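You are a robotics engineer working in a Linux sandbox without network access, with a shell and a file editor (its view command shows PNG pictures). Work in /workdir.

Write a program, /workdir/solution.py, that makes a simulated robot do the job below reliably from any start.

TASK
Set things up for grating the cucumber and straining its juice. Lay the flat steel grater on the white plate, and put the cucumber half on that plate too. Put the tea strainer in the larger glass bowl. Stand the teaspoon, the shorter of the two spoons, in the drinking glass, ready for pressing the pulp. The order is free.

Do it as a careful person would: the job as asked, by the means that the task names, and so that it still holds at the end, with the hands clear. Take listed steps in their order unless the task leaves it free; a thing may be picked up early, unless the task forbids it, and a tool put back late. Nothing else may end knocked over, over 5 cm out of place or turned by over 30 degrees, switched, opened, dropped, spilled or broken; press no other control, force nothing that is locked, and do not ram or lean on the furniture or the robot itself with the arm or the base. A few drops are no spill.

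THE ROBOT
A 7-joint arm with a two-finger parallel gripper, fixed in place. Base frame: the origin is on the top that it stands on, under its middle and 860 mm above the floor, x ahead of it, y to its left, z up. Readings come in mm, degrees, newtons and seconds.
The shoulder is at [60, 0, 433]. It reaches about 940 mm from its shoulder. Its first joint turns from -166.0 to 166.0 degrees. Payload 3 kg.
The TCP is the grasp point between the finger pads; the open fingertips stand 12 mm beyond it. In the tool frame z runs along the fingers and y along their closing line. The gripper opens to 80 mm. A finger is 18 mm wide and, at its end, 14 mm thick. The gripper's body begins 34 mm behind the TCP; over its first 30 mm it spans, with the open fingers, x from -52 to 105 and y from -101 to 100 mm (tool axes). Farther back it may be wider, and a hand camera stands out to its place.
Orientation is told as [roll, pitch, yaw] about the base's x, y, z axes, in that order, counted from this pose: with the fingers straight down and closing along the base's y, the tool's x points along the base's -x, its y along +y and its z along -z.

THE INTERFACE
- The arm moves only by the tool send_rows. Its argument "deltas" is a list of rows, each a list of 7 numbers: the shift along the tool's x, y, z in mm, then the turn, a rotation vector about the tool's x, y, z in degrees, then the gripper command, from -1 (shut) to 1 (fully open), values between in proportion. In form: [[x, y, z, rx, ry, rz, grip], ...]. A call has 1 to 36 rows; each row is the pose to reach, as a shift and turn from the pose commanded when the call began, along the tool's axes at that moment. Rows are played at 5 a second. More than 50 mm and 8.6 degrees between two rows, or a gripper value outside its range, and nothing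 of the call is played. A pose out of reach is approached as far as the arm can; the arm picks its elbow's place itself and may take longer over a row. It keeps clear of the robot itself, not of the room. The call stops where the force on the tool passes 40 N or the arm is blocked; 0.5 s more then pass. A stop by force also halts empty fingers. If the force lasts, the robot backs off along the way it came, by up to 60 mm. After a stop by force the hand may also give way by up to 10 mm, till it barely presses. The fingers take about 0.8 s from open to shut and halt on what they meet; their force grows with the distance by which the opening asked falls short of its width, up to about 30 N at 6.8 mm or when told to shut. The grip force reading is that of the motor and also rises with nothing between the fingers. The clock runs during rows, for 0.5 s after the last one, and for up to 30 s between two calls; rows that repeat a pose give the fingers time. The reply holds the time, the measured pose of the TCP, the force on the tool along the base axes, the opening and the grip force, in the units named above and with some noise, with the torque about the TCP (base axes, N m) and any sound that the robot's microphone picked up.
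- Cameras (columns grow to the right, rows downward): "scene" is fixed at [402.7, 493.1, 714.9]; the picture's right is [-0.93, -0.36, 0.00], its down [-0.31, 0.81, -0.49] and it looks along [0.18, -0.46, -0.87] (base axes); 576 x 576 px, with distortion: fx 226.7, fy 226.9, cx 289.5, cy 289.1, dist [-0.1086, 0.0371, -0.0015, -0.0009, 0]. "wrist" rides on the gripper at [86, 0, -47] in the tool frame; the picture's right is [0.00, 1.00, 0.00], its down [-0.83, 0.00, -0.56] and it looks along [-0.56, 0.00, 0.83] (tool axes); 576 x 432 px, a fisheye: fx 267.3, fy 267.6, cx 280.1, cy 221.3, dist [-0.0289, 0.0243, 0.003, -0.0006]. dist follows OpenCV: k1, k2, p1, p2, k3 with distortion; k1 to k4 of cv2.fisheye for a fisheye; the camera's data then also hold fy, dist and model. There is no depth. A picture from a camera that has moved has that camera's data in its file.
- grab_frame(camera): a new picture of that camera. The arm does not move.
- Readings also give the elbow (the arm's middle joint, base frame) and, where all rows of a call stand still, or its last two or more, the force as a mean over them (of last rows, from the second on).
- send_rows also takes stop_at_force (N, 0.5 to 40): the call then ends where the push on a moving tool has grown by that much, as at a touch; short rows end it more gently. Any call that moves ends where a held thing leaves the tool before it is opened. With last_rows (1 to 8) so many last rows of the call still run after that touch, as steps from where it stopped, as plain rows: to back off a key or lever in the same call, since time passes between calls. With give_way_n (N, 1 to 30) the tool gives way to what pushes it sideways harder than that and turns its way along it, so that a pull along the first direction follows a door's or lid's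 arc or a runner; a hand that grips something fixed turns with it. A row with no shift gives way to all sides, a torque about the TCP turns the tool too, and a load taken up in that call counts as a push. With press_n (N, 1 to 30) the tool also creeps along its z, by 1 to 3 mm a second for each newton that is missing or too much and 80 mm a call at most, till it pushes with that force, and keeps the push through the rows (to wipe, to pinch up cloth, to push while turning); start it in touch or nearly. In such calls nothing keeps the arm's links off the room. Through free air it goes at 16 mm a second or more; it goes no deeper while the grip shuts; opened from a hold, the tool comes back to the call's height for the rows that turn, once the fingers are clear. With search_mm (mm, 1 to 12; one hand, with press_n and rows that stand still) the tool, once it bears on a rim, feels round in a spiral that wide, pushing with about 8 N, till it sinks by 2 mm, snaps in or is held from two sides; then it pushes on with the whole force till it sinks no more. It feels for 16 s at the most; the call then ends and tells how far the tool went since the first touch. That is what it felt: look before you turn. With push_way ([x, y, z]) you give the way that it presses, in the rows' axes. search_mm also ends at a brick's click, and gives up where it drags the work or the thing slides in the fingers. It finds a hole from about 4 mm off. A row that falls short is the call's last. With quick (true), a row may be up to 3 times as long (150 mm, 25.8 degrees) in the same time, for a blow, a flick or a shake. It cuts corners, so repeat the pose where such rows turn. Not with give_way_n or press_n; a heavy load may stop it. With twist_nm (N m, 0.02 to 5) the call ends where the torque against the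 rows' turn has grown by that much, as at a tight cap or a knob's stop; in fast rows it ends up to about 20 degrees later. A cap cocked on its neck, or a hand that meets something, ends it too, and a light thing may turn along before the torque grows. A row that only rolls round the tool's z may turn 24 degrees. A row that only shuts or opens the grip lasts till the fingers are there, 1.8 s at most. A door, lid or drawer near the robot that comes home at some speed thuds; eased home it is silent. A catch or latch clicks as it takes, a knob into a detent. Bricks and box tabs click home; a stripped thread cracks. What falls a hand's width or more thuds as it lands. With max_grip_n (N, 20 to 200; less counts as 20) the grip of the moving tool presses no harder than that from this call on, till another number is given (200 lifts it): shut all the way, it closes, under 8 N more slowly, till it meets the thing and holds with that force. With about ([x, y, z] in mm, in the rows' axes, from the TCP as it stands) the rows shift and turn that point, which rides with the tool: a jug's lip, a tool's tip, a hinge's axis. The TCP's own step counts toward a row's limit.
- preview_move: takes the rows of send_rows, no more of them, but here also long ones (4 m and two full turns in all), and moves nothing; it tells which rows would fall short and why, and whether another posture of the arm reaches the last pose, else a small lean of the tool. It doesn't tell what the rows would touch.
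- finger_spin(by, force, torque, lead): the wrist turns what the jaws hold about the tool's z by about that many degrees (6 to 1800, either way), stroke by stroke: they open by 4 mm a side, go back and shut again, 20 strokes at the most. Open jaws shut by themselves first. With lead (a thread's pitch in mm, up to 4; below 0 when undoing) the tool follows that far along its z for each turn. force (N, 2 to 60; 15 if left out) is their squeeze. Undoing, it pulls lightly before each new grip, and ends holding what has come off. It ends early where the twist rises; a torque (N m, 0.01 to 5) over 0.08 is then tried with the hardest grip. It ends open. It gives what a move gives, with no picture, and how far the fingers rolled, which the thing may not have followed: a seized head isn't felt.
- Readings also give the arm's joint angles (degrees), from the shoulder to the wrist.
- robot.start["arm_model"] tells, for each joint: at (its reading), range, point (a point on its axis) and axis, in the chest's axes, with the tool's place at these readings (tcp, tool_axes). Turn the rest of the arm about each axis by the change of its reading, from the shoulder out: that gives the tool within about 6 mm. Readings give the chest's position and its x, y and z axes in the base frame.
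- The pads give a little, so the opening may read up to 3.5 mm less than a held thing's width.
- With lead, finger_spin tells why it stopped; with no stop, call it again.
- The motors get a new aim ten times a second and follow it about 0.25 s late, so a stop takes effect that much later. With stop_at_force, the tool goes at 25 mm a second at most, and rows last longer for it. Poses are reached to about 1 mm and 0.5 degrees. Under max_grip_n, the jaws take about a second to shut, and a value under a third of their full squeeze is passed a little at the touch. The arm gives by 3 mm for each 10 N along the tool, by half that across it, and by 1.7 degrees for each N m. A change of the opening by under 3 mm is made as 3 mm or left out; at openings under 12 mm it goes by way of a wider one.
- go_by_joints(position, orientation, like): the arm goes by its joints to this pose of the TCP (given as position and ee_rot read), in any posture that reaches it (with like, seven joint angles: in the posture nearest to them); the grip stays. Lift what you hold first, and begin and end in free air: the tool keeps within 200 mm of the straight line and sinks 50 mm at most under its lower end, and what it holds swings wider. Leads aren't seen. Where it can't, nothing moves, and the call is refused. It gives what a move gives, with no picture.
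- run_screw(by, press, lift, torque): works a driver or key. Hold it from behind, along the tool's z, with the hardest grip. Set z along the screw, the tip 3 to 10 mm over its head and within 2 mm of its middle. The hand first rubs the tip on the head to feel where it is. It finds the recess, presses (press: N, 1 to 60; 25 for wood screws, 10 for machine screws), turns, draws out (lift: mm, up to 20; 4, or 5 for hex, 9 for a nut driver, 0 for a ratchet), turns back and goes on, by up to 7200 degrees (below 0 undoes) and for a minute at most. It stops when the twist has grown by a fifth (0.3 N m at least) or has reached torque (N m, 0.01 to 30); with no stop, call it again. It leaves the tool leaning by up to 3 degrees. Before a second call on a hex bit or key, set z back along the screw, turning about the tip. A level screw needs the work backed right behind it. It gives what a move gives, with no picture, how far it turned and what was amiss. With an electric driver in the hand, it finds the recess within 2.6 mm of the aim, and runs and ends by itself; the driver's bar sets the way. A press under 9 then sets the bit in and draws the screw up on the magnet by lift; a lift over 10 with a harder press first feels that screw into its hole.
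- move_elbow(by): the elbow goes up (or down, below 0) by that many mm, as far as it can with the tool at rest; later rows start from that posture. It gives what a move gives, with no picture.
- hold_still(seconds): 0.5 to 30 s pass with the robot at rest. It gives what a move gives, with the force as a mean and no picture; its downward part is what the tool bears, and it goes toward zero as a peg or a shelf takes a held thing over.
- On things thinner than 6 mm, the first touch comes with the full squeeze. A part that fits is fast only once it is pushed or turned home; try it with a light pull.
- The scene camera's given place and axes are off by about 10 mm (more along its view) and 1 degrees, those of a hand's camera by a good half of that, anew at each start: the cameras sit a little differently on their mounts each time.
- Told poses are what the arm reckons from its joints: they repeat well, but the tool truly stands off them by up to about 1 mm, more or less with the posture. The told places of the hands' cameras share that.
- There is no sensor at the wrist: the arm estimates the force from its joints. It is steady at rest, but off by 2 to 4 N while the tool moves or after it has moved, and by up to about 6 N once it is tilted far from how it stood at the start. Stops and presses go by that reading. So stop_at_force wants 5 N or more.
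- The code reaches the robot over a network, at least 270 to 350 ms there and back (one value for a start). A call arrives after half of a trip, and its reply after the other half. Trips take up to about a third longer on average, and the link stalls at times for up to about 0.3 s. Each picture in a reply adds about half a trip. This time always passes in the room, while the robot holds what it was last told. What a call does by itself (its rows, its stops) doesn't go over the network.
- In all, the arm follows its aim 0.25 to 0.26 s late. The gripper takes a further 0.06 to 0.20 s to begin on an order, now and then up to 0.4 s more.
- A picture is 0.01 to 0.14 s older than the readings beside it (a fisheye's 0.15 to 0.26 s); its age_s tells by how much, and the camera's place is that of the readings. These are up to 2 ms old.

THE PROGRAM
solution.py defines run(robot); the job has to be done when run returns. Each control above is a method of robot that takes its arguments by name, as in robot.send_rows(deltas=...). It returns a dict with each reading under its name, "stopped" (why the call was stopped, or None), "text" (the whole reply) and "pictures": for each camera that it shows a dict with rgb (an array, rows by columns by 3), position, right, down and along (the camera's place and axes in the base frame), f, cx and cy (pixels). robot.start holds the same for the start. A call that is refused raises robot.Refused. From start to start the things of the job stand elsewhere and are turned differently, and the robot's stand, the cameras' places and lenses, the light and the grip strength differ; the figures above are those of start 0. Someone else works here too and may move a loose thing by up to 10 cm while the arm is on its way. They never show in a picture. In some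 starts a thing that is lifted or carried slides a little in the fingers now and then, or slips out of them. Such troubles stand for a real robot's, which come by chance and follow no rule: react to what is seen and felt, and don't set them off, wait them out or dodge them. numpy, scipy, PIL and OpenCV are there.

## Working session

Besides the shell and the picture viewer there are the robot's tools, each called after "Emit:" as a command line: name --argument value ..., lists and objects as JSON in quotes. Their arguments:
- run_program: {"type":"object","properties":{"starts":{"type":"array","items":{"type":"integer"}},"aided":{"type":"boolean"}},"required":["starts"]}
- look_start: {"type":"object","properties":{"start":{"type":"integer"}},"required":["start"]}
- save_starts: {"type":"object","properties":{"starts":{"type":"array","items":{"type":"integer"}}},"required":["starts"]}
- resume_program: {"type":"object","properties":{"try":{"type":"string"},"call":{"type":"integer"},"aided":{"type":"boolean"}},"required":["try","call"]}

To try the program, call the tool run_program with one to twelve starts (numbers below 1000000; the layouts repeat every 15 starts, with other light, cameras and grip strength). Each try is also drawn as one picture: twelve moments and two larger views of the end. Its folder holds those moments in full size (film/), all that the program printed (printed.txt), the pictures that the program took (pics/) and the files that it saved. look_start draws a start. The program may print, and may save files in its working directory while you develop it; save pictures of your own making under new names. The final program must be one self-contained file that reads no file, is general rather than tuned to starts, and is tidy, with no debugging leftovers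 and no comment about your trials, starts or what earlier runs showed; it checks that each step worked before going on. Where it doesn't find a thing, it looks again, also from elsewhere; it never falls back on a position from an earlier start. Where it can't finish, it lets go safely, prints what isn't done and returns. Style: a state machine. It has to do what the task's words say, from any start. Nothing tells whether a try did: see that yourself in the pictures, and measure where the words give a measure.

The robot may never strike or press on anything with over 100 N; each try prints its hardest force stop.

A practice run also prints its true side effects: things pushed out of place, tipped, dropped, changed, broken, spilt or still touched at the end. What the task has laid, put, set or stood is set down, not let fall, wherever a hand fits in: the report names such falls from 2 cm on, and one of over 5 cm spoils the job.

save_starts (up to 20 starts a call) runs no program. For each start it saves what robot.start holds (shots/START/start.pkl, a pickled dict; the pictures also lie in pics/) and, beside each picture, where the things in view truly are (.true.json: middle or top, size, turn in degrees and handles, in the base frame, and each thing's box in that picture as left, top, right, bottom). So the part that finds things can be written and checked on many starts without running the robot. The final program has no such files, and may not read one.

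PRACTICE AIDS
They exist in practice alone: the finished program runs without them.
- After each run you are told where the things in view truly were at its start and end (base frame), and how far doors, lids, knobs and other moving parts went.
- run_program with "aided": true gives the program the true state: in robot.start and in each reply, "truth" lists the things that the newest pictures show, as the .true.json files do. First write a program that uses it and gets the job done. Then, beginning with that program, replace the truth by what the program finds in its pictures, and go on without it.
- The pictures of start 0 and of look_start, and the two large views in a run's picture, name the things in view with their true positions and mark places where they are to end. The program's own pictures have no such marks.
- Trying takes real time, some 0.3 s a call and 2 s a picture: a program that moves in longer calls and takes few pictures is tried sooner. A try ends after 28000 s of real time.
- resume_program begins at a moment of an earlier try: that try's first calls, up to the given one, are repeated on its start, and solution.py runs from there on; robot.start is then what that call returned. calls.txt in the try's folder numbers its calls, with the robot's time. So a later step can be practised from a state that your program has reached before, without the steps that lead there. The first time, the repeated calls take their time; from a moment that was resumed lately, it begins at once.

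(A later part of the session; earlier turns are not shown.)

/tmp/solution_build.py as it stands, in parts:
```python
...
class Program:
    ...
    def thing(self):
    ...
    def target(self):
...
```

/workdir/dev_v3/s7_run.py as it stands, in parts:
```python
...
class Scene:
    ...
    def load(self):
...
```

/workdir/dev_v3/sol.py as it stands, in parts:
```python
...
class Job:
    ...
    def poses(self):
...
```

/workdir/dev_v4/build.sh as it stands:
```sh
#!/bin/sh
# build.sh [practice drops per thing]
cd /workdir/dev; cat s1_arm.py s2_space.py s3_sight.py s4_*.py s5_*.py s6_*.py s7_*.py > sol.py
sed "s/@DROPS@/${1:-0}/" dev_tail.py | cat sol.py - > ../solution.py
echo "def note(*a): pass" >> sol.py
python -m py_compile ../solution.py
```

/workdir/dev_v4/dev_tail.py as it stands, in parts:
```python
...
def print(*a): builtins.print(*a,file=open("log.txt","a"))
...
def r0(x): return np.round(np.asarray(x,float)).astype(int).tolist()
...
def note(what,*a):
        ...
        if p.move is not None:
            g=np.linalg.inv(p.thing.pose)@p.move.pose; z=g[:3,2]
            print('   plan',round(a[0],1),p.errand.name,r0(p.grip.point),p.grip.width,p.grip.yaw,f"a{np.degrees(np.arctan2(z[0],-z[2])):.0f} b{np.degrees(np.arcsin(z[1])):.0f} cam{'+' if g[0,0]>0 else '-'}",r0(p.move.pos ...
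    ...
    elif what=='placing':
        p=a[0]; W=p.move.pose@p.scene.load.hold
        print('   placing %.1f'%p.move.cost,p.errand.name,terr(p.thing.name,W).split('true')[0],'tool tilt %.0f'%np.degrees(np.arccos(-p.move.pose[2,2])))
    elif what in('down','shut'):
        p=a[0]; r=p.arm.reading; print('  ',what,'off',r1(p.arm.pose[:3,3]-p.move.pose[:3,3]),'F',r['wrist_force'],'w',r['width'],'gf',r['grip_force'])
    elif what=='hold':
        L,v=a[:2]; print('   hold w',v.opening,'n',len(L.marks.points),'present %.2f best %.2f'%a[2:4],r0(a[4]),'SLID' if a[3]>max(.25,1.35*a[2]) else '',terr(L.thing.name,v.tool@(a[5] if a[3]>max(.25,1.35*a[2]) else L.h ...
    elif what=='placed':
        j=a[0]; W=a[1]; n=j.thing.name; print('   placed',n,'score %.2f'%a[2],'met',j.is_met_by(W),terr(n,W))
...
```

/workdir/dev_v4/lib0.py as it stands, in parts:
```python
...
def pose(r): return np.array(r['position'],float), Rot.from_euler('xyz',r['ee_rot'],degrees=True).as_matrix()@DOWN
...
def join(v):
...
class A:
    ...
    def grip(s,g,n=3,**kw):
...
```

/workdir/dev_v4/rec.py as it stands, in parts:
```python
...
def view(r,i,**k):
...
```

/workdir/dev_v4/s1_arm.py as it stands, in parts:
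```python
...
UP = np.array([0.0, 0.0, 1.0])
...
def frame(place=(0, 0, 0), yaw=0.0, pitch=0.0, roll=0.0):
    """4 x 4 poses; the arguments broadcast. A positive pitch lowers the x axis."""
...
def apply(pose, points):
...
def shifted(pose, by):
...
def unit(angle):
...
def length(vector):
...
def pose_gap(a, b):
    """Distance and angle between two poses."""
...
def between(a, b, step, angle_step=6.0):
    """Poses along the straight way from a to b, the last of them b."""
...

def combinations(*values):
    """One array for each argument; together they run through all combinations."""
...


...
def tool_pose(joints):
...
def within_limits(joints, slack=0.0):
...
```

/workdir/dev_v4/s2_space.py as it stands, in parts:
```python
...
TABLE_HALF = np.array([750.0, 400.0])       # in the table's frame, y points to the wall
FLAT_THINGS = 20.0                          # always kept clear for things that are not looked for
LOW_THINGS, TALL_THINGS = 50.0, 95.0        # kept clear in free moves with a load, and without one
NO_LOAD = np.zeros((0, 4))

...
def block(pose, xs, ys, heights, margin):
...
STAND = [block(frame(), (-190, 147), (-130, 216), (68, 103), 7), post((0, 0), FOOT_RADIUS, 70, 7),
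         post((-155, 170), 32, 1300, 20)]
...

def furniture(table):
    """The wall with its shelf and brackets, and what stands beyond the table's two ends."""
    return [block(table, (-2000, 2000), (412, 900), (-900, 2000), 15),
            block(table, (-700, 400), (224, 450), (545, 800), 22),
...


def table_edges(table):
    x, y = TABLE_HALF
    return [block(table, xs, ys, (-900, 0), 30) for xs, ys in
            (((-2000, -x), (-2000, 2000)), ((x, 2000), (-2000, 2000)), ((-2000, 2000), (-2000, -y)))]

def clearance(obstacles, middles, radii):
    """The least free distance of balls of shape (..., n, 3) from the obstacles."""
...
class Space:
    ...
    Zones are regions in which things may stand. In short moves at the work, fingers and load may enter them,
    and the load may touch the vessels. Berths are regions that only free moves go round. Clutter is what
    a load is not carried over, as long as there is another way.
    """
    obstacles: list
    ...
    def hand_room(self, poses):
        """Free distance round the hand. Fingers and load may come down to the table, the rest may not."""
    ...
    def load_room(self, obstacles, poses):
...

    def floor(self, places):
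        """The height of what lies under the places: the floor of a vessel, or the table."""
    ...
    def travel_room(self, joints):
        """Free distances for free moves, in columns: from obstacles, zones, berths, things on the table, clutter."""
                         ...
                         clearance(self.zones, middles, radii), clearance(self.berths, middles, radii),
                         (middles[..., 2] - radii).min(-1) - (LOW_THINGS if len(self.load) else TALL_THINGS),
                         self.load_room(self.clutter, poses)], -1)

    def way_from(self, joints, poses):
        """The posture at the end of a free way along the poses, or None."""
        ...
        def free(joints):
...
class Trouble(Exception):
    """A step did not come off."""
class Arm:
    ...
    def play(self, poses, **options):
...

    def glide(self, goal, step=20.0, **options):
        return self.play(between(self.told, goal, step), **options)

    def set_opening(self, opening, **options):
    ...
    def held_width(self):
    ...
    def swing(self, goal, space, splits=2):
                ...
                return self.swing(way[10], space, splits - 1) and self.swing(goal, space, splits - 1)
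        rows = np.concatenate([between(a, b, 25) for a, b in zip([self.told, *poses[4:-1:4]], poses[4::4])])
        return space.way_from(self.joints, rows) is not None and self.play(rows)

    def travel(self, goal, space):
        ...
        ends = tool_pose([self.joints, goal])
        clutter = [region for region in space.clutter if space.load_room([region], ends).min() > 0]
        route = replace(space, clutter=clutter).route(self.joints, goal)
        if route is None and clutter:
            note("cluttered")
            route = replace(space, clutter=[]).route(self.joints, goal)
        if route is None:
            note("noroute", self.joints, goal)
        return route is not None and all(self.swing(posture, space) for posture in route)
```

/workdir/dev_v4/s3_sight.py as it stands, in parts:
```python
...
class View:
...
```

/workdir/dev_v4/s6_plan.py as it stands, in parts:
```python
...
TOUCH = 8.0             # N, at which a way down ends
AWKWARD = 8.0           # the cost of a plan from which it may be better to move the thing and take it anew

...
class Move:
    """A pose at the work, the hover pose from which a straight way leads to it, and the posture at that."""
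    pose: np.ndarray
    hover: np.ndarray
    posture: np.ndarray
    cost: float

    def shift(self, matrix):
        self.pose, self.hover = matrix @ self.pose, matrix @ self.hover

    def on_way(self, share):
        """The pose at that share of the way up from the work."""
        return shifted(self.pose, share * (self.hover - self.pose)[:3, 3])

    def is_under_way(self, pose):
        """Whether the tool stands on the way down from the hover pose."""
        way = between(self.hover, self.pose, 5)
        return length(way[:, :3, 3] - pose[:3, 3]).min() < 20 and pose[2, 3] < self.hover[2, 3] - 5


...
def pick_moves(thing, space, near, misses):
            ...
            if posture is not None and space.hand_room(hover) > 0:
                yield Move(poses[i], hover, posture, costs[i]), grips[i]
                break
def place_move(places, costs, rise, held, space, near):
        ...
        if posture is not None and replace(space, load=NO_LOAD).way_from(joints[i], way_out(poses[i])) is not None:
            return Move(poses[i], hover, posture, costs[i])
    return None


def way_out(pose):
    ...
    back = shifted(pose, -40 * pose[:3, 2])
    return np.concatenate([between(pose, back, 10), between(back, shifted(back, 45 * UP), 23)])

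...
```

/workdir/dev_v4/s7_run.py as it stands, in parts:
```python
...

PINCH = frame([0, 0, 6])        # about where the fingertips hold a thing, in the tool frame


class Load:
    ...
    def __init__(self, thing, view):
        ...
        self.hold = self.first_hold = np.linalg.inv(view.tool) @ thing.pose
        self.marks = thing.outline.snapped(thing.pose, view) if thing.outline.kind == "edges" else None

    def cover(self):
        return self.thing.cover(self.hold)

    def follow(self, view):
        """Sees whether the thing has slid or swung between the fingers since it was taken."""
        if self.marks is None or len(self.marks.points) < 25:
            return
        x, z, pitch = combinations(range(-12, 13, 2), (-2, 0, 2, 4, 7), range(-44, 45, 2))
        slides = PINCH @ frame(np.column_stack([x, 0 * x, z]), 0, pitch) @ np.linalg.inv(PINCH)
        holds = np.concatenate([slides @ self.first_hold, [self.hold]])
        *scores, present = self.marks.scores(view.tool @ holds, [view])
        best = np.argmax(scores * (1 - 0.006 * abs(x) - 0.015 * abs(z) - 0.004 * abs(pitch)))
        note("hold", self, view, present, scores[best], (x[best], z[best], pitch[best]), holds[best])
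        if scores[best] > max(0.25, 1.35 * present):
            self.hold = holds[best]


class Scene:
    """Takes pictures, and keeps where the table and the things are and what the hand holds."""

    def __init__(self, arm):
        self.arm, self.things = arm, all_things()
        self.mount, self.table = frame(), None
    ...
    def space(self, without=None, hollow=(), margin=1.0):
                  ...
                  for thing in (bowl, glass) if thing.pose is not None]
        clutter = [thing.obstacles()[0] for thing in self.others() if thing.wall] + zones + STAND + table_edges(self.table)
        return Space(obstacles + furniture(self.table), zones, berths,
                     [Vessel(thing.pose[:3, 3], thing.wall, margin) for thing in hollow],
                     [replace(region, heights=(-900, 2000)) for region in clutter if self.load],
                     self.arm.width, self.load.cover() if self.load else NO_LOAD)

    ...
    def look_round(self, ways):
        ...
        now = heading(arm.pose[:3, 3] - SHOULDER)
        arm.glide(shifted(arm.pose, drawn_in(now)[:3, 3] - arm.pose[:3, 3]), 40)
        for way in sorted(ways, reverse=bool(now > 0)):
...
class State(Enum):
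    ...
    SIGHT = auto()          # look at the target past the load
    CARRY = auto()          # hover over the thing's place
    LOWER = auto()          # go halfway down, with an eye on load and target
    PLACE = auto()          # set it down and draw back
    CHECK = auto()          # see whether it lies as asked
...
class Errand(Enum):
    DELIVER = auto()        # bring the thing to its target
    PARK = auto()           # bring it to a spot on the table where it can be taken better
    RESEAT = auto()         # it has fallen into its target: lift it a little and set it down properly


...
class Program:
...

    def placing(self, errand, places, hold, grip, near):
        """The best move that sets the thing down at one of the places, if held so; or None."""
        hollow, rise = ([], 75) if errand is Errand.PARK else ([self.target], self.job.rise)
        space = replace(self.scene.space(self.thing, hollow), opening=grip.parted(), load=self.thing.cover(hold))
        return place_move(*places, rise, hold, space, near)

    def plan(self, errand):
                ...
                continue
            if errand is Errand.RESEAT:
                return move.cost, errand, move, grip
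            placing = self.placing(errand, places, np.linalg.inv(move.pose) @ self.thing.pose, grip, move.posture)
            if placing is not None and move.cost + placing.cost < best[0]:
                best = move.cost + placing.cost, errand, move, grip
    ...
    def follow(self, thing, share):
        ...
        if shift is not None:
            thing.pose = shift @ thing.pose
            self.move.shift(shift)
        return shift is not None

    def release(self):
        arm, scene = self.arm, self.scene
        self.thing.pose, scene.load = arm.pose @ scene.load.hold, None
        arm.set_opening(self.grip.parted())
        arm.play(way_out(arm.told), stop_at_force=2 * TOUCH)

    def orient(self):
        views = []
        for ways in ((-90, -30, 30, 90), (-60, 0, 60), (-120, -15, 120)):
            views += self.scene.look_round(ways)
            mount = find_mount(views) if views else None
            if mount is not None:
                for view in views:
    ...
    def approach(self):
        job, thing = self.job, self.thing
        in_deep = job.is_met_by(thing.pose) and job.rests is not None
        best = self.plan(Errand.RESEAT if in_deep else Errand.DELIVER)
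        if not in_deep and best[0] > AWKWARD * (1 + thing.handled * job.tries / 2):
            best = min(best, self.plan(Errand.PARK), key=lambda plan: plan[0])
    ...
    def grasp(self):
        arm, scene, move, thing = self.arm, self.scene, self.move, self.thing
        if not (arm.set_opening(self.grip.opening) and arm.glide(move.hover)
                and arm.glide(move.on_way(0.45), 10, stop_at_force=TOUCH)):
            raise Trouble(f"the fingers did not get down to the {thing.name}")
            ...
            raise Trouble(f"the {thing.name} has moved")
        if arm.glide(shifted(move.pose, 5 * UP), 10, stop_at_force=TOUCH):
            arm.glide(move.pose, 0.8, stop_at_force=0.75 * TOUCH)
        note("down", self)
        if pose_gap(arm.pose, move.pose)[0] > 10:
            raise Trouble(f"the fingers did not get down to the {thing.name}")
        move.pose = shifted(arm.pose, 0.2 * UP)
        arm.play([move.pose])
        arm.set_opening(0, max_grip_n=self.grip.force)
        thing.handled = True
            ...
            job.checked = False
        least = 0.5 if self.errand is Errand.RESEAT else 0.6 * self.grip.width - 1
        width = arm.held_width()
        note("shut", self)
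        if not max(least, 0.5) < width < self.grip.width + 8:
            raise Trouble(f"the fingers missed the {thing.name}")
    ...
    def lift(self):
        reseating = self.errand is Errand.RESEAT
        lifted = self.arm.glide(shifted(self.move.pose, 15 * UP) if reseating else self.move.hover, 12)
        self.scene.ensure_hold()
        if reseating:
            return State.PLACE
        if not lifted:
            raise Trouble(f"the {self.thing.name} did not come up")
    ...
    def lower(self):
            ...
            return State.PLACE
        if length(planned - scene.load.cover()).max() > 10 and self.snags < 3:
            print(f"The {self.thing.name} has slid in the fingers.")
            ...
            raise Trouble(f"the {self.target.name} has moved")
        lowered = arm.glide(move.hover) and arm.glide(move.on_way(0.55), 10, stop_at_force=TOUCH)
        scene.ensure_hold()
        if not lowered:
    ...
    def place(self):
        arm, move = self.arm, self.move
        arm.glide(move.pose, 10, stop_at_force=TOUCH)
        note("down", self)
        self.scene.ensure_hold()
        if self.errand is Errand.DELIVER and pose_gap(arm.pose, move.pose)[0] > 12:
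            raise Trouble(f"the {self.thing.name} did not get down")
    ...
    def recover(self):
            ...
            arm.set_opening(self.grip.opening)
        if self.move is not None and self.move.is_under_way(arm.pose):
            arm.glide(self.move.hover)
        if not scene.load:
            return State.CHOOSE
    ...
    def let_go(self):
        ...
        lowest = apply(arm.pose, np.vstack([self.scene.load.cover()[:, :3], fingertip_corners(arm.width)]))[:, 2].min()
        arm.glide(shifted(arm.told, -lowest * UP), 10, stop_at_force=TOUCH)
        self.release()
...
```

```bash
cd /workdir/dev; cat sub.py; cat t8.py; cat > p1.py <<'E'
from sub import sub
sub('s2_space.py',[
('''FLAT_THINGS = 20.0                          # always kept clear for things that are not looked for
LOW_THINGS, TALL_THINGS = 50.0, 95.0        # kept clear in free moves with a load, and without one
''','''FLAT_THINGS = 20.0                          # always kept clear for things that are not looked for
TALL_THINGS = 95.0                          # kept clear in free moves with an empty hand
'''),
('''    and the load may touch the vessels. Berths are regions that only free moves go round. Clutter is what
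    a load is not carried over, as long as there is another way.
''','''    and the load may touch the vessels. Berths are regions that only free moves go round. Clutter is what
    the middle of a load is not carried over, as long as there is another way.
'''),
('''    def floor(self, places):''','''    def clutter_room(self, regions, poses):
        middle = self.load[:, :3].sum(0, keepdims=True) / max(len(self.load), 1)
        return clearance(regions, apply(poses, middle), np.array([25.0]))

    def floor(self, places):'''),
('''(LOW_THINGS if len(self.load) else TALL_THINGS),
                         self.load_room(self.clutter, poses)], -1)''','''(FLAT_THINGS if len(self.load) else TALL_THINGS),
                         self.clutter_room(self.clutter, poses)], -1)'''),
('''        clutter = [region for region in space.clutter if space.load_room([region], ends).min() > 0]
        route = replace(space, clutter=clutter).route(self.joints, goal)
        if route is None and clutter:
            note("cluttered")
            route = replace(space, clutter=[]).route(self.joints, goal)
        if route is None:
            note("noroute", self.joints, goal)
        return route is not None and all(self.swing(posture, space) for posture in route)
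''','''        clutter = [region for region in space.clutter if space.clutter_room([region], ends).min() > -20]
        for shrink in (0, 45, 2000) if clutter else (0,):
            regions = [replace(region, margin=region.margin - shrink) for region in clutter]
            route = replace(space, clutter=regions).route(self.joints, goal)
            note("route", shrink, route, space)
            if route is not None:
                return all(self.swing(posture, space) for posture in route)
        return False
'''),
('''def table_edges(table):
    x, y = TABLE_HALF
    return [block(table, xs, ys, (-900, 0), 30)''','''def table_edges(table):
    x, y = TABLE_HALF
    return [block(table, xs, ys, (-900, 0), 60)'''),
('''    def glide(self, goal, step=20.0, **options):
        return self.play(between(self.told, goal, step), **options)
''','''    def glide(self, *goals, step=20.0, **options):
        """Goes straight from goal to goal, by so many mm a row."""
        return self.play(through([self.told, *goals], step), **options)
'''),
('''        rows = np.concatenate([between(a, b, 25) for a, b in zip([self.told, *poses[4:-1:4]], poses[4::4])])
''','''        rows = through([self.told, *poses[4::4]], 25)
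'''),
])
sub('s1_arm.py',[
('''def combinations(*values):''','''def through(poses, step):
    """Poses along the straight ways from each of the poses to the next."""
    return np.concatenate([between(a, b, step) for a, b in zip(poses, poses[1:])])


def combinations(*values):'''),
])
sub('s6_plan.py',[
('''    """A pose at the work, the hover pose from which a straight way leads to it, and the posture at that."""
    pose: np.ndarray
    hover: np.ndarray
    posture: np.ndarray
    cost: float

    def shift(self, matrix):
        self.pose, self.hover = matrix @ self.pose, matrix @ self.hover

    def on_way(self, share):
        """The pose at that share of the way up from the work."""
        return shifted(self.pose, share * (self.hover - self.pose)[:3, 3])

    def is_under_way(self, pose):
        """Whether the tool stands on the way down from the hover pose."""
        way = between(self.hover, self.pose, 5)
        return length(way[:, :3, 3] - pose[:3, 3]).min() < 20 and pose[2, 3] < self.hover[2, 3] - 5
''','''    """The corners of a way that leads from free air to a pose at the work, and the posture at its start."""
    way: np.ndarray
    posture: np.ndarray
    cost: float

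    def near_end(self):
        """The pose on the last leg from which a last look is taken."""
        leg = (self.way[-2] - self.way[-1])[:3, 3]
        return shifted(self.way[-1], leg * min(1, LAST_LOOK / leg[2]))

    def way_back(self, pose):
        """The corners that lead back to the start, if the tool stands on the way."""
        gaps = [length(between(a, b, 5)[:, :3, 3] - pose[:3, 3]).min() for a, b in zip(self.way, self.way[1:])]
        return self.way[np.argmin(gaps)::-1] if min(gaps) < 20 else []
'''),
('''AWKWARD = 8.0 ''','''LAST_LOOK = 38.0        # how far over the end of a way down the last picture is taken
AWKWARD = 8.0 '''),
('yield Move(poses[i], hover, posture, costs[i]), grips[i]','yield Move(np.array([hover, poses[i]]), posture, costs[i]), grips[i]'),
('''            return Move(poses[i], hover, posture, costs[i])
    return None
''','''            return Move(np.array([hover, poses[i]]), posture, costs[i])
    return None


def from_aside(move, target, space, free, shows):
    """The placing move with a start beside the target, from where the load comes in low over the rim.

    The space is that of the move, free is that of the travel to it, and shows tells whether a start has a view
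    of the target. The move stays as it is if there is no such way.
    """
    (radius, rim), pose = target.wall[-1], move.way[-1]
    points = apply(pose, space.load[:, :3])
    over = shifted(pose, (rim + 12 - (points[:, 2] - space.load[:, 3]).min()) * UP)
    sunk = (apply(over, free.load[:, :3])[:, 2] - free.load[:, 3]).min()
    options = []
    for direction in unit(np.arange(0, 360, 15)):
        shifts = np.outer(np.arange(40, 400, 10), direction)
        clear = (length((points + shifts[:, None] - target.pose[:3, 3])[..., :2]) - space.load[:, 3]).min(1) > radius + 20
        beside = shifted(over, shifts[clear.argmax()])
        start = shifted(beside, max(rim + 15 - sunk, 5) * UP)
        room = min(space.hand_room(through([over, beside, start], 15)).min(), free.hand_room(start))
        if room > 0:
            cost = (pose_gap(over, beside)[0] / 80 + max(0, 1 - room / 20) + 4 * (not shows(start))
                    + 3 * np.clip(1 - free.clutter_room(free.clutter, start) / 20, 0, 1.5))
            options.append((cost, np.array([start, beside, over, pose])))
    for _, way in sorted(options, key=lambda option: option[0]):
        posture = space.way_from(move.posture, through([move.way[0], *way[2::-1]], 20))
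        if posture is not None and within_limits(posture) and free.travel_room(posture)[:2].min() > 0:
            return Move(way, posture, move.cost)
    return move
'''),
('''    return np.concatenate([between(pose, back, 10), between(back, shifted(back, 45 * UP), 23)])''',
 '''    return through([pose, back, shifted(back, 45 * UP)], 12)'''),
])
sub('s7_run.py',[
('''PINCH = frame([0, 0, 6])        # about where the fingertips hold a thing, in the tool frame

''','''
def slides(x=0.0, z=0.0, pitch=0.0):
    """Motions of a thing between the pads, in the tool frame. It swings about the fingertips."""
    return frame(np.stack(np.broadcast_arrays(x, 0, z + 6), -1), 0, pitch) @ frame([0, 0, -6])

'''),
('''        self.marks = thing.outline.snapped(thing.pose, view) if thing.outline.kind == "edges" else None

    def cover(self):
        return self.thing.cover(self.hold)

    def follow(self, view):
        """Sees whether the thing has slid or swung between the fingers since it was taken."""
        if self.marks is None or len(self.marks.points) < 25:
            return
        x, z, pitch = combinations(range(-12, 13, 2), (-2, 0, 2, 4, 7), range(-44, 45, 2))
        slides = PINCH @ frame(np.column_stack([x, 0 * x, z]), 0, pitch) @ np.linalg.inv(PINCH)
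        holds = np.concatenate([slides @ self.first_hold, [self.hold]])
        *scores, present = self.marks.scores(view.tool @ holds, [view])
        best = np.argmax(scores * (1 - 0.006 * abs(x) - 0.015 * abs(z) - 0.004 * abs(pitch)))
        note("hold", self, view, present, scores[best], (x[best], z[best], pitch[best]), holds[best])
        if scores[best] > max(0.25, 1.35 * present):
            self.hold = holds[best]
''','''        self.marks = thing.outline.snapped(thing.pose, view) if thing.outline.kind == "edges" else None
        self.dangles = False        # it has swung so far that its pose is lost

    def cover(self):
        return self.thing.cover(self.hold)

    def swept(self):
        """Balls round all that the thing may take up while it is carried, as it may swing in the fingers."""
        angles = np.arange(-90, 91, 22.5) if self.dangles else np.array([-20, 0, 20])
        return np.vstack([self.thing.cover(hold) for hold in slides(pitch=angles) @ self.hold])

    def follow(self, view):
        """Sees whether the thing has slid or swung between the fingers since it was taken."""
        if self.marks is None or len(self.marks.points) < 20 or self.dangles:
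            return
        x, z, pitch = combinations(range(-12, 13, 2), (-2, 0, 2, 4, 7), range(-40, 41, 2))
        holds = np.concatenate([slides(x, z, pitch) @ self.first_hold, [self.hold]])
        *scores, present = self.marks.scores(view.tool @ holds, [view])
        best = np.argmax(scores * (1 - 0.006 * abs(x) - 0.015 * abs(z) - 0.004 * abs(pitch)))
        self.dangles = max(scores) + self.thing.outline.scores(view.tool @ holds[::7], [view]).max() < 0.35
        note("hold", self, view, present, scores[best], (x[best], z[best], pitch[best]), holds[best])
        if scores[best] > max(0.25, 1.35 * present):
            self.hold = holds[best]
'''),
('''        clutter = [thing.obstacles()[0] for thing in self.others() if thing.wall] + zones + STAND + table_edges(self.table)
''','''        clutter = ([thing.obstacles()[0] for thing in self.others() if thing.wall] + STAND + table_edges(self.table)
                   + [replace(zone, margin=50) for zone in zones])
'''),
('self.arm.width, self.load.cover() if self.load else NO_LOAD)','self.arm.width, self.load.swept() if self.load else NO_LOAD)'),
("arm.pose[:3, 3]), 40)","arm.pose[:3, 3]), step=40)"),
('''    PARK = auto()           # bring it to a spot on the table where it can be taken better
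    RESEAT = auto()         # it has fallen into its target: lift it a little and set it down properly
''','''    PARK = auto()           # bring it to a spot on the table where it can be taken better
'''),
('''    CARRY = auto()          # hover over the thing's place
    LOWER = auto()          # go halfway down, with an eye on load and target
''','''    CARRY = auto()          # bring the load beside its place
    LOWER = auto()          # bring it close over its place, with an eye on load and target
'''),
('''    def placing(self, errand, places, hold, grip, near):
        """The best move that sets the thing down at one of the places, if held so; or None."""
        hollow, rise = ([], 75) if errand is Errand.PARK else ([self.target], self.job.rise)
        space = replace(self.scene.space(self.thing, hollow), opening=grip.parted(), load=self.thing.cover(hold))
        return place_move(*places, rise, hold, space, near)
''','''    def placing_space(self, errand, hold, grip):
        hollow = [self.target] if errand is Errand.DELIVER else []
        return replace(self.scene.space(self.thing, hollow), opening=grip.parted(), load=self.thing.cover(hold))

    def placing(self, errand, places, hold, grip, near):
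        """The best move that sets the thing down at one of the places, if held so; or None."""
        dangling = self.scene.load and self.scene.load.dangles
        rise = self.job.rise if errand is Errand.DELIVER else 150 if dangling else 75
        return place_move(*places, rise, hold, self.placing_space(errand, hold, grip), near)
'''),
('''            if errand is Errand.RESEAT:
                return move.cost, errand, move, grip
            placing = self.placing(errand, places, np.linalg.inv(move.pose) @ self.thing.pose, grip, move.posture)
''','''            placing = self.placing(errand, places, np.linalg.inv(move.way[-1]) @ self.thing.pose, grip, move.posture)
'''),
('''            thing.pose = shift @ thing.pose
            self.move.shift(shift)
''','''            thing.pose, self.move.way = shift @ thing.pose, shift @ self.move.way
'''),
('''        in_deep = job.is_met_by(thing.pose) and job.rests is not None
        best = self.plan(Errand.RESEAT if in_deep else Errand.DELIVER)
        if not in_deep and best[0] > AWKWARD''','''        best = self.plan(Errand.DELIVER)
        if best[0] > AWKWARD'''),
('''        if not (arm.set_opening(self.grip.opening) and arm.glide(move.hover)
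                and arm.glide(move.on_way(0.45), 10, stop_at_force=TOUCH)):''','''        if not (arm.set_opening(self.grip.opening) and arm.glide(move.way[0])
                and arm.glide(move.near_end(), step=10, stop_at_force=TOUCH)):'''),
('''        if arm.glide(shifted(move.pose, 5 * UP), 10, stop_at_force=TOUCH):
            arm.glide(move.pose, 0.8, stop_at_force=0.75 * TOUCH)
        note("down", self)
        if pose_gap(arm.pose, move.pose)[0] > 10:
            raise Trouble(f"the fingers did not get down to the {thing.name}")
        move.pose = shifted(arm.pose, 0.2 * UP)
        arm.play([move.pose])
''','''        if arm.glide(shifted(move.way[-1], 5 * UP), step=10, stop_at_force=TOUCH):
            arm.glide(move.way[-1], step=0.8, stop_at_force=0.75 * TOUCH)
        note("down", self)
        if pose_gap(arm.pose, move.way[-1])[0] > 10:
            raise Trouble(f"the fingers did not get down to the {thing.name}")
        arm.play([shifted(arm.pose, 0.2 * UP)])
'''),
('''        least = 0.5 if self.errand is Errand.RESEAT else 0.6 * self.grip.width - 1
        width = arm.held_width()
        note("shut", self)
        if not max(least, 0.5) < width''','''        width = arm.held_width()
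        note("shut", self)
        if not max(0.6 * self.grip.width - 1, 0.5) < width'''),
('''        reseating = self.errand is Errand.RESEAT
        lifted = self.arm.glide(shifted(self.move.pose, 15 * UP) if reseating else self.move.hover, 12)
        self.scene.ensure_hold()
        if reseating:
            return State.PLACE
''','''        lifted = self.arm.glide(self.move.way[0], step=12)
        self.scene.ensure_hold()
'''),
('''        arm, scene = self.arm, self.scene
        if not 0.6 * scene.load.width < arm.width < scene.load.width + 8:
            print(f"The {self.thing.name} has turned in the fingers.")
            self.errand = Errand.PARK
        self.move = self.placing(self.errand, self.places(self.errand), scene.load.hold, self.grip, arm.joints)
        if self.move is None:
            raise Trouble(f"no way to set the {self.thing.name} down")
        note("placing", self)
        if not (self.errand is Errand.PARK or self.sighted or scene.shows(self.target, self.move.hover)):
            return State.SIGHT
''','''        arm, scene, load = self.arm, self.scene, self.scene.load
        if load.dangles or not 0.6 * load.width < arm.width < load.width + 8:
            print(f"The {self.thing.name} has turned in the fingers.")
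            self.errand = Errand.PARK
        self.move = self.placing(self.errand, self.places(self.errand), load.hold, self.grip, arm.joints)
        if self.move is None:
            raise Trouble(f"no way to set the {self.thing.name} down")
        if self.errand is Errand.DELIVER:
            self.move = from_aside(self.move, self.target, self.placing_space(self.errand, load.hold, self.grip),
                                   scene.space(), lambda tool: scene.shows(self.target, tool))
            if not (self.sighted or scene.shows(self.target, self.move.way[0])):
                return State.SIGHT
        note("placing", self)
'''),
('''        if length(planned - scene.load.cover()).max() > 10 and self.snags < 3:''','''        if scene.load.dangles or length(planned - scene.load.cover()).max() > 6 and self.snags < 3:'''),
('''        lowered = arm.glide(move.hover) and arm.glide(move.on_way(0.55), 10, stop_at_force=TOUCH)
''','''        lowered = arm.glide(*move.way[:-1], step=16) and arm.glide(move.near_end(), step=10, stop_at_force=TOUCH)
'''),
('''        arm.glide(move.pose, 10, stop_at_force=TOUCH)
        note("down", self)
        self.scene.ensure_hold()
        if self.errand is Errand.DELIVER and pose_gap(arm.pose, move.pose)[0] > 12:''','''        arm.glide(move.way[-1], step=10, stop_at_force=TOUCH)
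        note("down", self)
        self.scene.ensure_hold()
        if self.errand is Errand.DELIVER and pose_gap(arm.pose, move.way[-1])[0] > 12:'''),
('''        if self.move is not None and self.move.is_under_way(arm.pose):
            arm.glide(self.move.hover)
''','''        if self.move is not None and len(self.move.way_back(arm.pose)):
            arm.glide(*self.move.way_back(arm.pose))
'''),
("arm.glide(shifted(arm.told, -lowest * UP), 10, stop_at_force=TOUCH)","arm.glide(shifted(arm.told, -lowest * UP), step=10, stop_at_force=TOUCH)"),
])
sub('dev_tail.py',[
("np.linalg.inv(p.thing.pose)@p.move.pose","np.linalg.inv(p.thing.pose)@p.move.way[-1]"),
("W=p.move.pose@p.scene.load.hold","W=p.move.way[-1]@p.scene.load.hold"),
("np.degrees(np.arccos(-p.move.pose[2,2])))","np.degrees(np.arccos(-p.move.way[-1][2,2])),'way',r0(p.move.way[:,:3,3]),'shows',p.scene.shows(p.target,p.move.way[0]))"),
("p.move.pose[:3,3]),'F'","p.move.way[-1][:3,3]),'F'"),
("'SLID' if a[3]>max(.25,1.35*a[2]) else '',","'DANGLES' if L.dangles else 'SLID' if a[3]>max(.25,1.35*a[2]) else '',"),
("    elif what=='placed':","    elif what=='route':\n        if a[1] is None or len(a[2].load): print('   route shrink',a[0],None if a[1] is None else r0(tool_pose(a[1])[:,:3,3]))\n    elif what=='placed':"),
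])
E
python p1.py; ./build.sh 0
```

```text
def sub(path, pairs):
    s=open(path).read()
    for a,b in pairs:
        assert s.count(a)==1,(path,s.count(a),a)
        s=s.replace(a,b)
    open(path,'w').write(s)
from sol import *
import base,time,pickle,sys
MT=pickle.load(open('mt2.pkl','rb'))
NAMES={'spoon':'tablespoon','large glass bowl':'large bowl','tumbler':'drinking glass','small glass bowl':'small bowl','dip dish':'dish','rose water bottle':'bottle'}
def tpose(t): return frame([*t['centre'][:2],0],t['yaw']+(90 if t['name']=='grater' else 0))
class R: pass
def setup(i,views=False):
    D=base.data(i); r=R(); r.start=D['start']; P=Program(r); S=P.scene; S.mount,S.table=MT[i]
    S.overview=[View(s['pic'],s['pose'],s['width'],S.mount) for s in D['shots'] if s['tag']=='survey'][:None if views else 1]
    for s in ([D['start']]+D['shots'])[::-1]:
        for t in s['truth']:
            n=NAMES.get(t['name'],t['name'])
            if n in S.things: S.things[n].pose=tpose(t)
    return P
def desc(P,cost,errand,move,grip):
    held=np.linalg.inv(move.pose)@P.thing.pose; g=np.linalg.inv(held); pl=P.placing(errand,P.places(errand),held,grip,move.posture)
    z=g[:3,2]; W=pl.pose@held
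    return W,f"{P.thing.name[:6]} x{grip.point[0]:.0f} y{grip.yaw:.0f} a{np.degrees(np.arctan2(z[0],-z[2])):.0f} b{np.degrees(np.arcsin(z[1])):.0f} cam{'+' if g[0,0]>0 else '-'} c{move.cost:.1f}+{pl.cost:.1f} t{np.degrees(np.arccos(-pl.pose[2,2])):.0f}"+(f" s{np.degrees(np.arccos(W[2,2])):.0f}" if 'tea' in P.thing.name else '')
def job(P,j):
    P.take_up(j); out=[]
    for k in range(3):
        j.tries+=1; b=P.plan(Errand.DELIVER)
        if b[0]>AWKWARD*(1+j.thing.handled*j.tries/2): b=min(b,P.plan(Errand.PARK),key=lambda p:p[0])
        if b[2] is None: out.append(j.thing.name+' NONE'); break
        W,d=desc(P,*b); out.append(('PARK ' if b[1] is Errand.PARK else '')+d); P.thing.pose=W; P.thing.handled=True
        if b[1] is not Errand.PARK: break
    return ' > '.join(out)
if __name__=='__main__':
  for i in map(int,sys.argv[1:]):
    P=setup(i,True); t0=time.time()
    print(i,' | '.join(job(P,j) for j in P.jobs),round(time.time()-t0),flush=True)
```

```bash
cd /workdir/dev; sed -i 's/move\.pose/move.way[-1]/g; s/pl\.pose/pl.way[-1]/g' t8.py; cat > t23.py <<'E'
from t8 import *
class FL(Load):
    def __init__(s,thing,hold): s.thing=thing; s.hold=hold; s.dangles=False; s.marks=None
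def carry(P,errand,move,grip):
    S=P.scene; hold=np.linalg.inv(move.way[-1])@P.thing.pose; S.load=FL(P.thing,hold); P.arm.width=grip.width; P.arm.joints=move.posture
    S.view=S.overview[0]; v=S.view; v.opening=grip.width; v.set_mount(S.mount); v.hide(S.load.cover())
    m=P.placing(errand,P.places(errand),hold,grip,move.posture); t0=time.time()
    if errand is Errand.DELIVER: m=from_aside(m,P.target,P.placing_space(errand,hold,grip),S.space(),lambda T:S.shows(P.target,T))
    t1=time.time(); sp=S.space(); ends=tool_pose([move.posture,m.posture])
    cl=[r for r in sp.clutter if sp.clutter_room([r],ends).min()>-20]; out='noroute'
    for shrink in (0,45,2000):
        rt=replace(sp,clutter=[replace(r,margin=r.margin-shrink) for r in cl]).route(move.posture,m.posture)
        if rt is not None:
            Q=np.concatenate([np.linspace(a,b,30) for a,b in zip([move.posture,*rt],rt)]); T=tool_pose(Q); c=S.load.cover()
            low=(apply(T,c[:,:3])[...,2]-c[:,3]).min(1)
            out=f's{shrink} n{len(rt)} z{low.min():.0f}-{low.max():.0f} drop{len(sp.clutter)-len(cl)}'; break
    d=f"{P.thing.name[:5]}{' PARK' if errand is Errand.PARK else ''} w{len(m.way)} d{length((m.way[0]-m.way[-1])[:2,3]):.0f} {'' if S.shows(P.target,m.way[0]) else 'BLIND '}{out} {t1-t0:.0f}+{time.time()-t1:.0f}s"
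    P.thing.pose=m.way[-1]@hold; S.load=None; P.arm.width=80; P.arm.joints=m.posture
    if errand is Errand.DELIVER: P.target.filled=True
    return d
def job2(P,j):
    P.take_up(j); out=[]
    for k in range(3):
        j.tries+=1; b=P.plan(Errand.DELIVER)
        if b[0]>AWKWARD*(1+j.thing.handled*j.tries/2): b=min(b,P.plan(Errand.PARK),key=lambda p:p[0])
        if b[2] is None: out.append(j.thing.name+' NONE'); break
        out.append(carry(P,*b[1:])); P.thing.handled=True
        if b[1] is not Errand.PARK: break
    return ' > '.join(out)
if __name__=='__main__':
  for i in map(int,sys.argv[1:]):
    P=setup(i,True); t0=time.time()
    print(i,' | '.join(job2(P,j) for j in P.jobs),round(time.time()-t0),flush=True)
E
(timeout 560 python t23.py 0 1 2 3 4 5 6 7 > /tmp/a.txt 2>&1 &) ; timeout 560 python t23.py 8 9 10 11 12 13 14 > /tmp/b.txt 2>&1; sleep 20; cat /tmp/a.txt /tmp/b.txt
```

```text
0 grate w4 d140 s0 n2 z71-262 drop0 0+0s | cucum w4 d130 s45 n2 z44-90 drop1 0+6s | tea s w4 d170 s45 n2 z85-119 drop0 0+2s | teasp w4 d110 s0 n2 z83-132 drop0 0+0s 14
1 grate w4 d210 BLIND s0 n2 z70-103 drop0 0+0s | cucum w4 d160 s0 n2 z44-88 drop0 0+0s | tea s w4 d140 s45 n3 z85-150 drop1 0+7s | teasp w4 d90 s45 n2 z83-131 drop0 0+4s 18
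2 grate w4 d160 s0 n2 z71-85 drop0 0+0s | cucum w4 d140 s2000 n2 z43-91 drop0 0+6s | tea s PARK w2 d0 BLIND s0 n3 z59-105 drop0 0+0s > tea s w4 d140 s45 n3 z85-146 drop0 0+9s | teasp w4 d110 s0 n2 z83-130 drop0 0+0s 27
3 grate w4 d190 s0 n2 z70-122 drop1 0+0s | cucum w4 d120 s0 n1 z43-85 drop0 0+0s | tea s w4 d140 s0 n2 z84-123 drop0 0+0s | teasp w4 d110 s0 n2 z83-137 drop0 0+0s 9
4 grate w4 d180 BLIND s0 n2 z71-124 drop0 0+0s | cucum w4 d110 s45 n2 z44-393 drop0 0+3s | tea s w4 d160 s45 n2 z85-211 drop0 0+3s | teasp w4 d110 s0 n2 z83-197 drop0 0+0s 17
5 grate w4 d140 s0 n2 z81-172 drop0 0+0s | cucum w4 d160 s45 n2 z44-98 drop0 0+3s | tea s PARK w2 d0 BLIND s0 n1 z66-85 drop0 0+0s > tea s w4 d140 s45 n3 z85-114 drop0 0+4s | teasp w4 d90 s0 n2 z83-226 drop0 0+0s 17
8 grate w4 d140 s0 n2 z85-130 drop0 0+0s | cucum w4 d120 s0 n1 z43-85 drop1 0+0s | tea s w4 d140 s0 n3 z85-208 drop0 0+2s | teasp PARK w2 d0 BLIND s0 n2 z73-83 drop0 0+0s > teasp w4 d110 s0 n2 z84-249 drop0 0+0s 13
9 grate w4 d160 s0 n2 z71-88 drop0 0+0s | cucum w4 d150 s0 n2 z44-98 drop0 0+0s | tea s w4 d140 s45 n3 z56-145 drop0 0+3s | teasp w4 d110 s0 n3 z83-149 drop0 0+0s 12
10 grate w4 d200 s0 n2 z71-132 drop0 0+0s | cucum w4 d130 s0 n2 z45-85 drop1 0+0s | tea s PARK w2 d0 BLIND s0 n1 z72-85 drop0 0+0s > tea s w4 d140 s0 n2 z76-102 drop0 0+0s | teasp w4 d110 s0 n2 z83-131 drop0 0+0s 13
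11 grate w4 d140 s0 n2 z65-91 drop0 0+0s | cucum w4 d120 s0 n3 z43-93 drop0 0+1s | tea s w4 d170 s0 n2 z81-119 drop0 0+0s | teasp w4 d110 s0 n2 z83-167 drop0 0+0s 9
12 grate w4 d150 s0 n2 z71-106 drop0 0+0s | cucum w4 d150 s45 n2 z44-113 drop0 0+3s | tea s PARK w2 d0 BLIND s0 n1 z69-85 drop0 0+0s > tea s w4 d140 s45 n3 z75-112 drop0 0+2s | teasp PARK w2 d0 BLIND s0 n1 z74-83 drop0 0+0s > teasp w4 d100 s0 n2 z84-129 drop0 0+0s 21
13 grate w4 d160 s0 n2 z71-128 drop1 0+0s | cucum w4 d150 s0 n3 z44-97 drop1 0+1s | tea s w4 d140 s0 n2 z85-114 drop0 0+0s | teasp w4 d110 s0 n2 z78-167 drop0 0+0s 8
14 grate w4 d180 s0 n2 z81-106 drop1 0+0s | cucum w4 d130 s0 n2 z44-144 drop0 0+0s | tea s w4 d140 s0 n3 z78-153 drop0 0+0s | teasp w4 d110 s0 n2 z83-136 drop0 0+0s 8
```

```bash
tail -3 /tmp/a.txt; cd /workdir
```

```text
5 grate w4 d140 s0 n2 z81-172 drop0 0+0s | cucum w4 d160 s45 n2 z44-98 drop0 0+3s | tea s PARK w2 d0 BLIND s0 n1 z66-85 drop0 0+0s > tea s w4 d140 s45 n3 z85-114 drop0 0+4s | teasp w4 d90 s0 n2 z83-226 drop0 0+0s 17
6 grate w4 d140 s0 n2 z71-116 drop0 0+0s | cucum w4 d130 s0 n1 z42-85 drop0 0+0s | tea s w4 d140 s0 n2 z85-244 drop0 0+1s | teasp w4 d110 s0 n2 z83-129 drop0 0+0s 8
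7 grate w4 d140 s0 n2 z71-128 drop0 0+0s | cucum w4 d150 s0 n3 z44-91 drop0 0+0s | tea s w4 d140 s0 n2 z84-133 drop0 0+0s | teasp w4 d110 s0 n2 z83-166 drop0 0+0s 8
```

```bash
cd /workdir/dev; cat > p2.py <<'E'
from sub import sub
sub('s7_run.py',[
('''        clutter = ([thing.obstacles()[0] for thing in self.others() if thing.wall] + STAND + table_edges(self.table)
                   + [replace(zone, margin=50) for zone in zones])
''','''        clutter = ([thing.obstacles()[0] for thing in self.others() if thing.wall] + STAND + table_edges(self.table)
                   + [replace(zone, margin=50) for zone in zones])
        clutter = [replace(region, heights=(-900, 2000)) for region in clutter] + [OVERHEAD]
'''),
('''                     [replace(region, heights=(-900, 2000)) for region in clutter if self.load],
''','''                     clutter if self.load else [],
'''),
])
sub('s2_space.py',[
('''

def furniture(table):''','''OVERHEAD = block(frame(), (-2000, 2000), (-2000, 2000), (235, 2000), 0)     # a load is carried lower than this


def furniture(table):'''),
])
E
python p2.py; ./build.sh 0; cat > t24.py <<'E'
# where can a dropped thing not be taken?
from t8 import *
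rng=np.random.default_rng(1); res=[]
for i in map(int,sys.argv[1:]):
    P=setup(i); S=P.scene; line_=f'{i}:'
    for j in P.jobs:
        P.take_up(j); th=j.thing; p0=th.pose.copy(); tg=j.target.pose[:3,3]; bad=n=0; R_=j.target.wall[-1][0]
        while n<14:
            if n%2: p=tg+unit(rng.uniform(0,360))*(R_+rng.uniform(30,110))
            else: p=p0[:3,3]+rng.uniform(0,1)*(tg-p0[:3,3])+np.r_[rng.normal(0,45,2),0]
            th.pose=frame(p*(1,1,0),rng.uniform(0,360))@th.rests[rng.integers(len(th.rests)) if rng.random()<0.5 else 0]
            sp=S.space(th); c=th.cover(th.pose)
            tall=[o for t in S.others(th) if t.wall for o in t.obstacles(0)]+STAND[1:]
            if clearance(tall,c[:,:3],c[:,3])<0 or clearance(sp.zones,c[:,:3],c[:,3])<0 or abs((np.linalg.inv(S.table)@th.pose)[:2,3]/TABLE_HALF).max()>0.9: continue
            n+=1; ok=next(pick_moves(th,S.space_round(th),P.arm.joints,[]),None) is not None
            bad+=not ok; res.append((i,th.name,ok,th.pose))
        th.pose=p0; line_+=f' {th.name[:8]} {bad}/{n}'
    print(line_,flush=True)
pickle.dump(res,open(f'/tmp/drop{sys.argv[1]}.pkl','wb'))
E
(timeout 560 python t24.py 0 1 2 3 4 5 6 7 > /tmp/a.txt 2>&1 &) ; timeout 560 python t24.py 8 9 10 11 12 13 14 > /tmp/b.txt 2>&1; sleep 15; cat /tmp/a.txt /tmp/b.txt
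```

```text
0: grater 0/14 cucumber 2/14 tea stra 3/14 teaspoon 4/14
1: grater 2/14 cucumber 2/14 tea stra 6/14 teaspoon 6/14
2: grater 1/14 cucumber 0/14 tea stra 3/14 teaspoon 2/14
3: grater 0/14 cucumber 0/14 tea stra 8/14 teaspoon 4/14
4: grater 2/14 cucumber 4/14 tea stra 4/14 teaspoon 3/14
5: grater 0/14 cucumber 0/14 tea stra 2/14 teaspoon 3/14
6: grater 0/14 cucumber 2/14 tea stra 4/14 teaspoon 2/14
7: grater 2/14 cucumber 1/14 tea stra 5/14 teaspoon 2/14
8: grater 1/14 cucumber 3/14 tea stra 4/14 teaspoon 9/14
9: grater 0/14 cucumber 0/14 tea stra 3/14 teaspoon 5/14
10: grater 2/14 cucumber 2/14 tea stra 1/14 teaspoon 3/14
11: grater 1/14 cucumber 1/14 tea stra 3/14 teaspoon 5/14
12: grater 1/14 cucumber 1/14 tea stra 3/14 teaspoon 6/14
13: grater 1/14 cucumber 2/14 tea stra 6/14 teaspoon 4/14
14: grater 2/14 cucumber 0/14 tea stra 1/14 teaspoon 5/14
```

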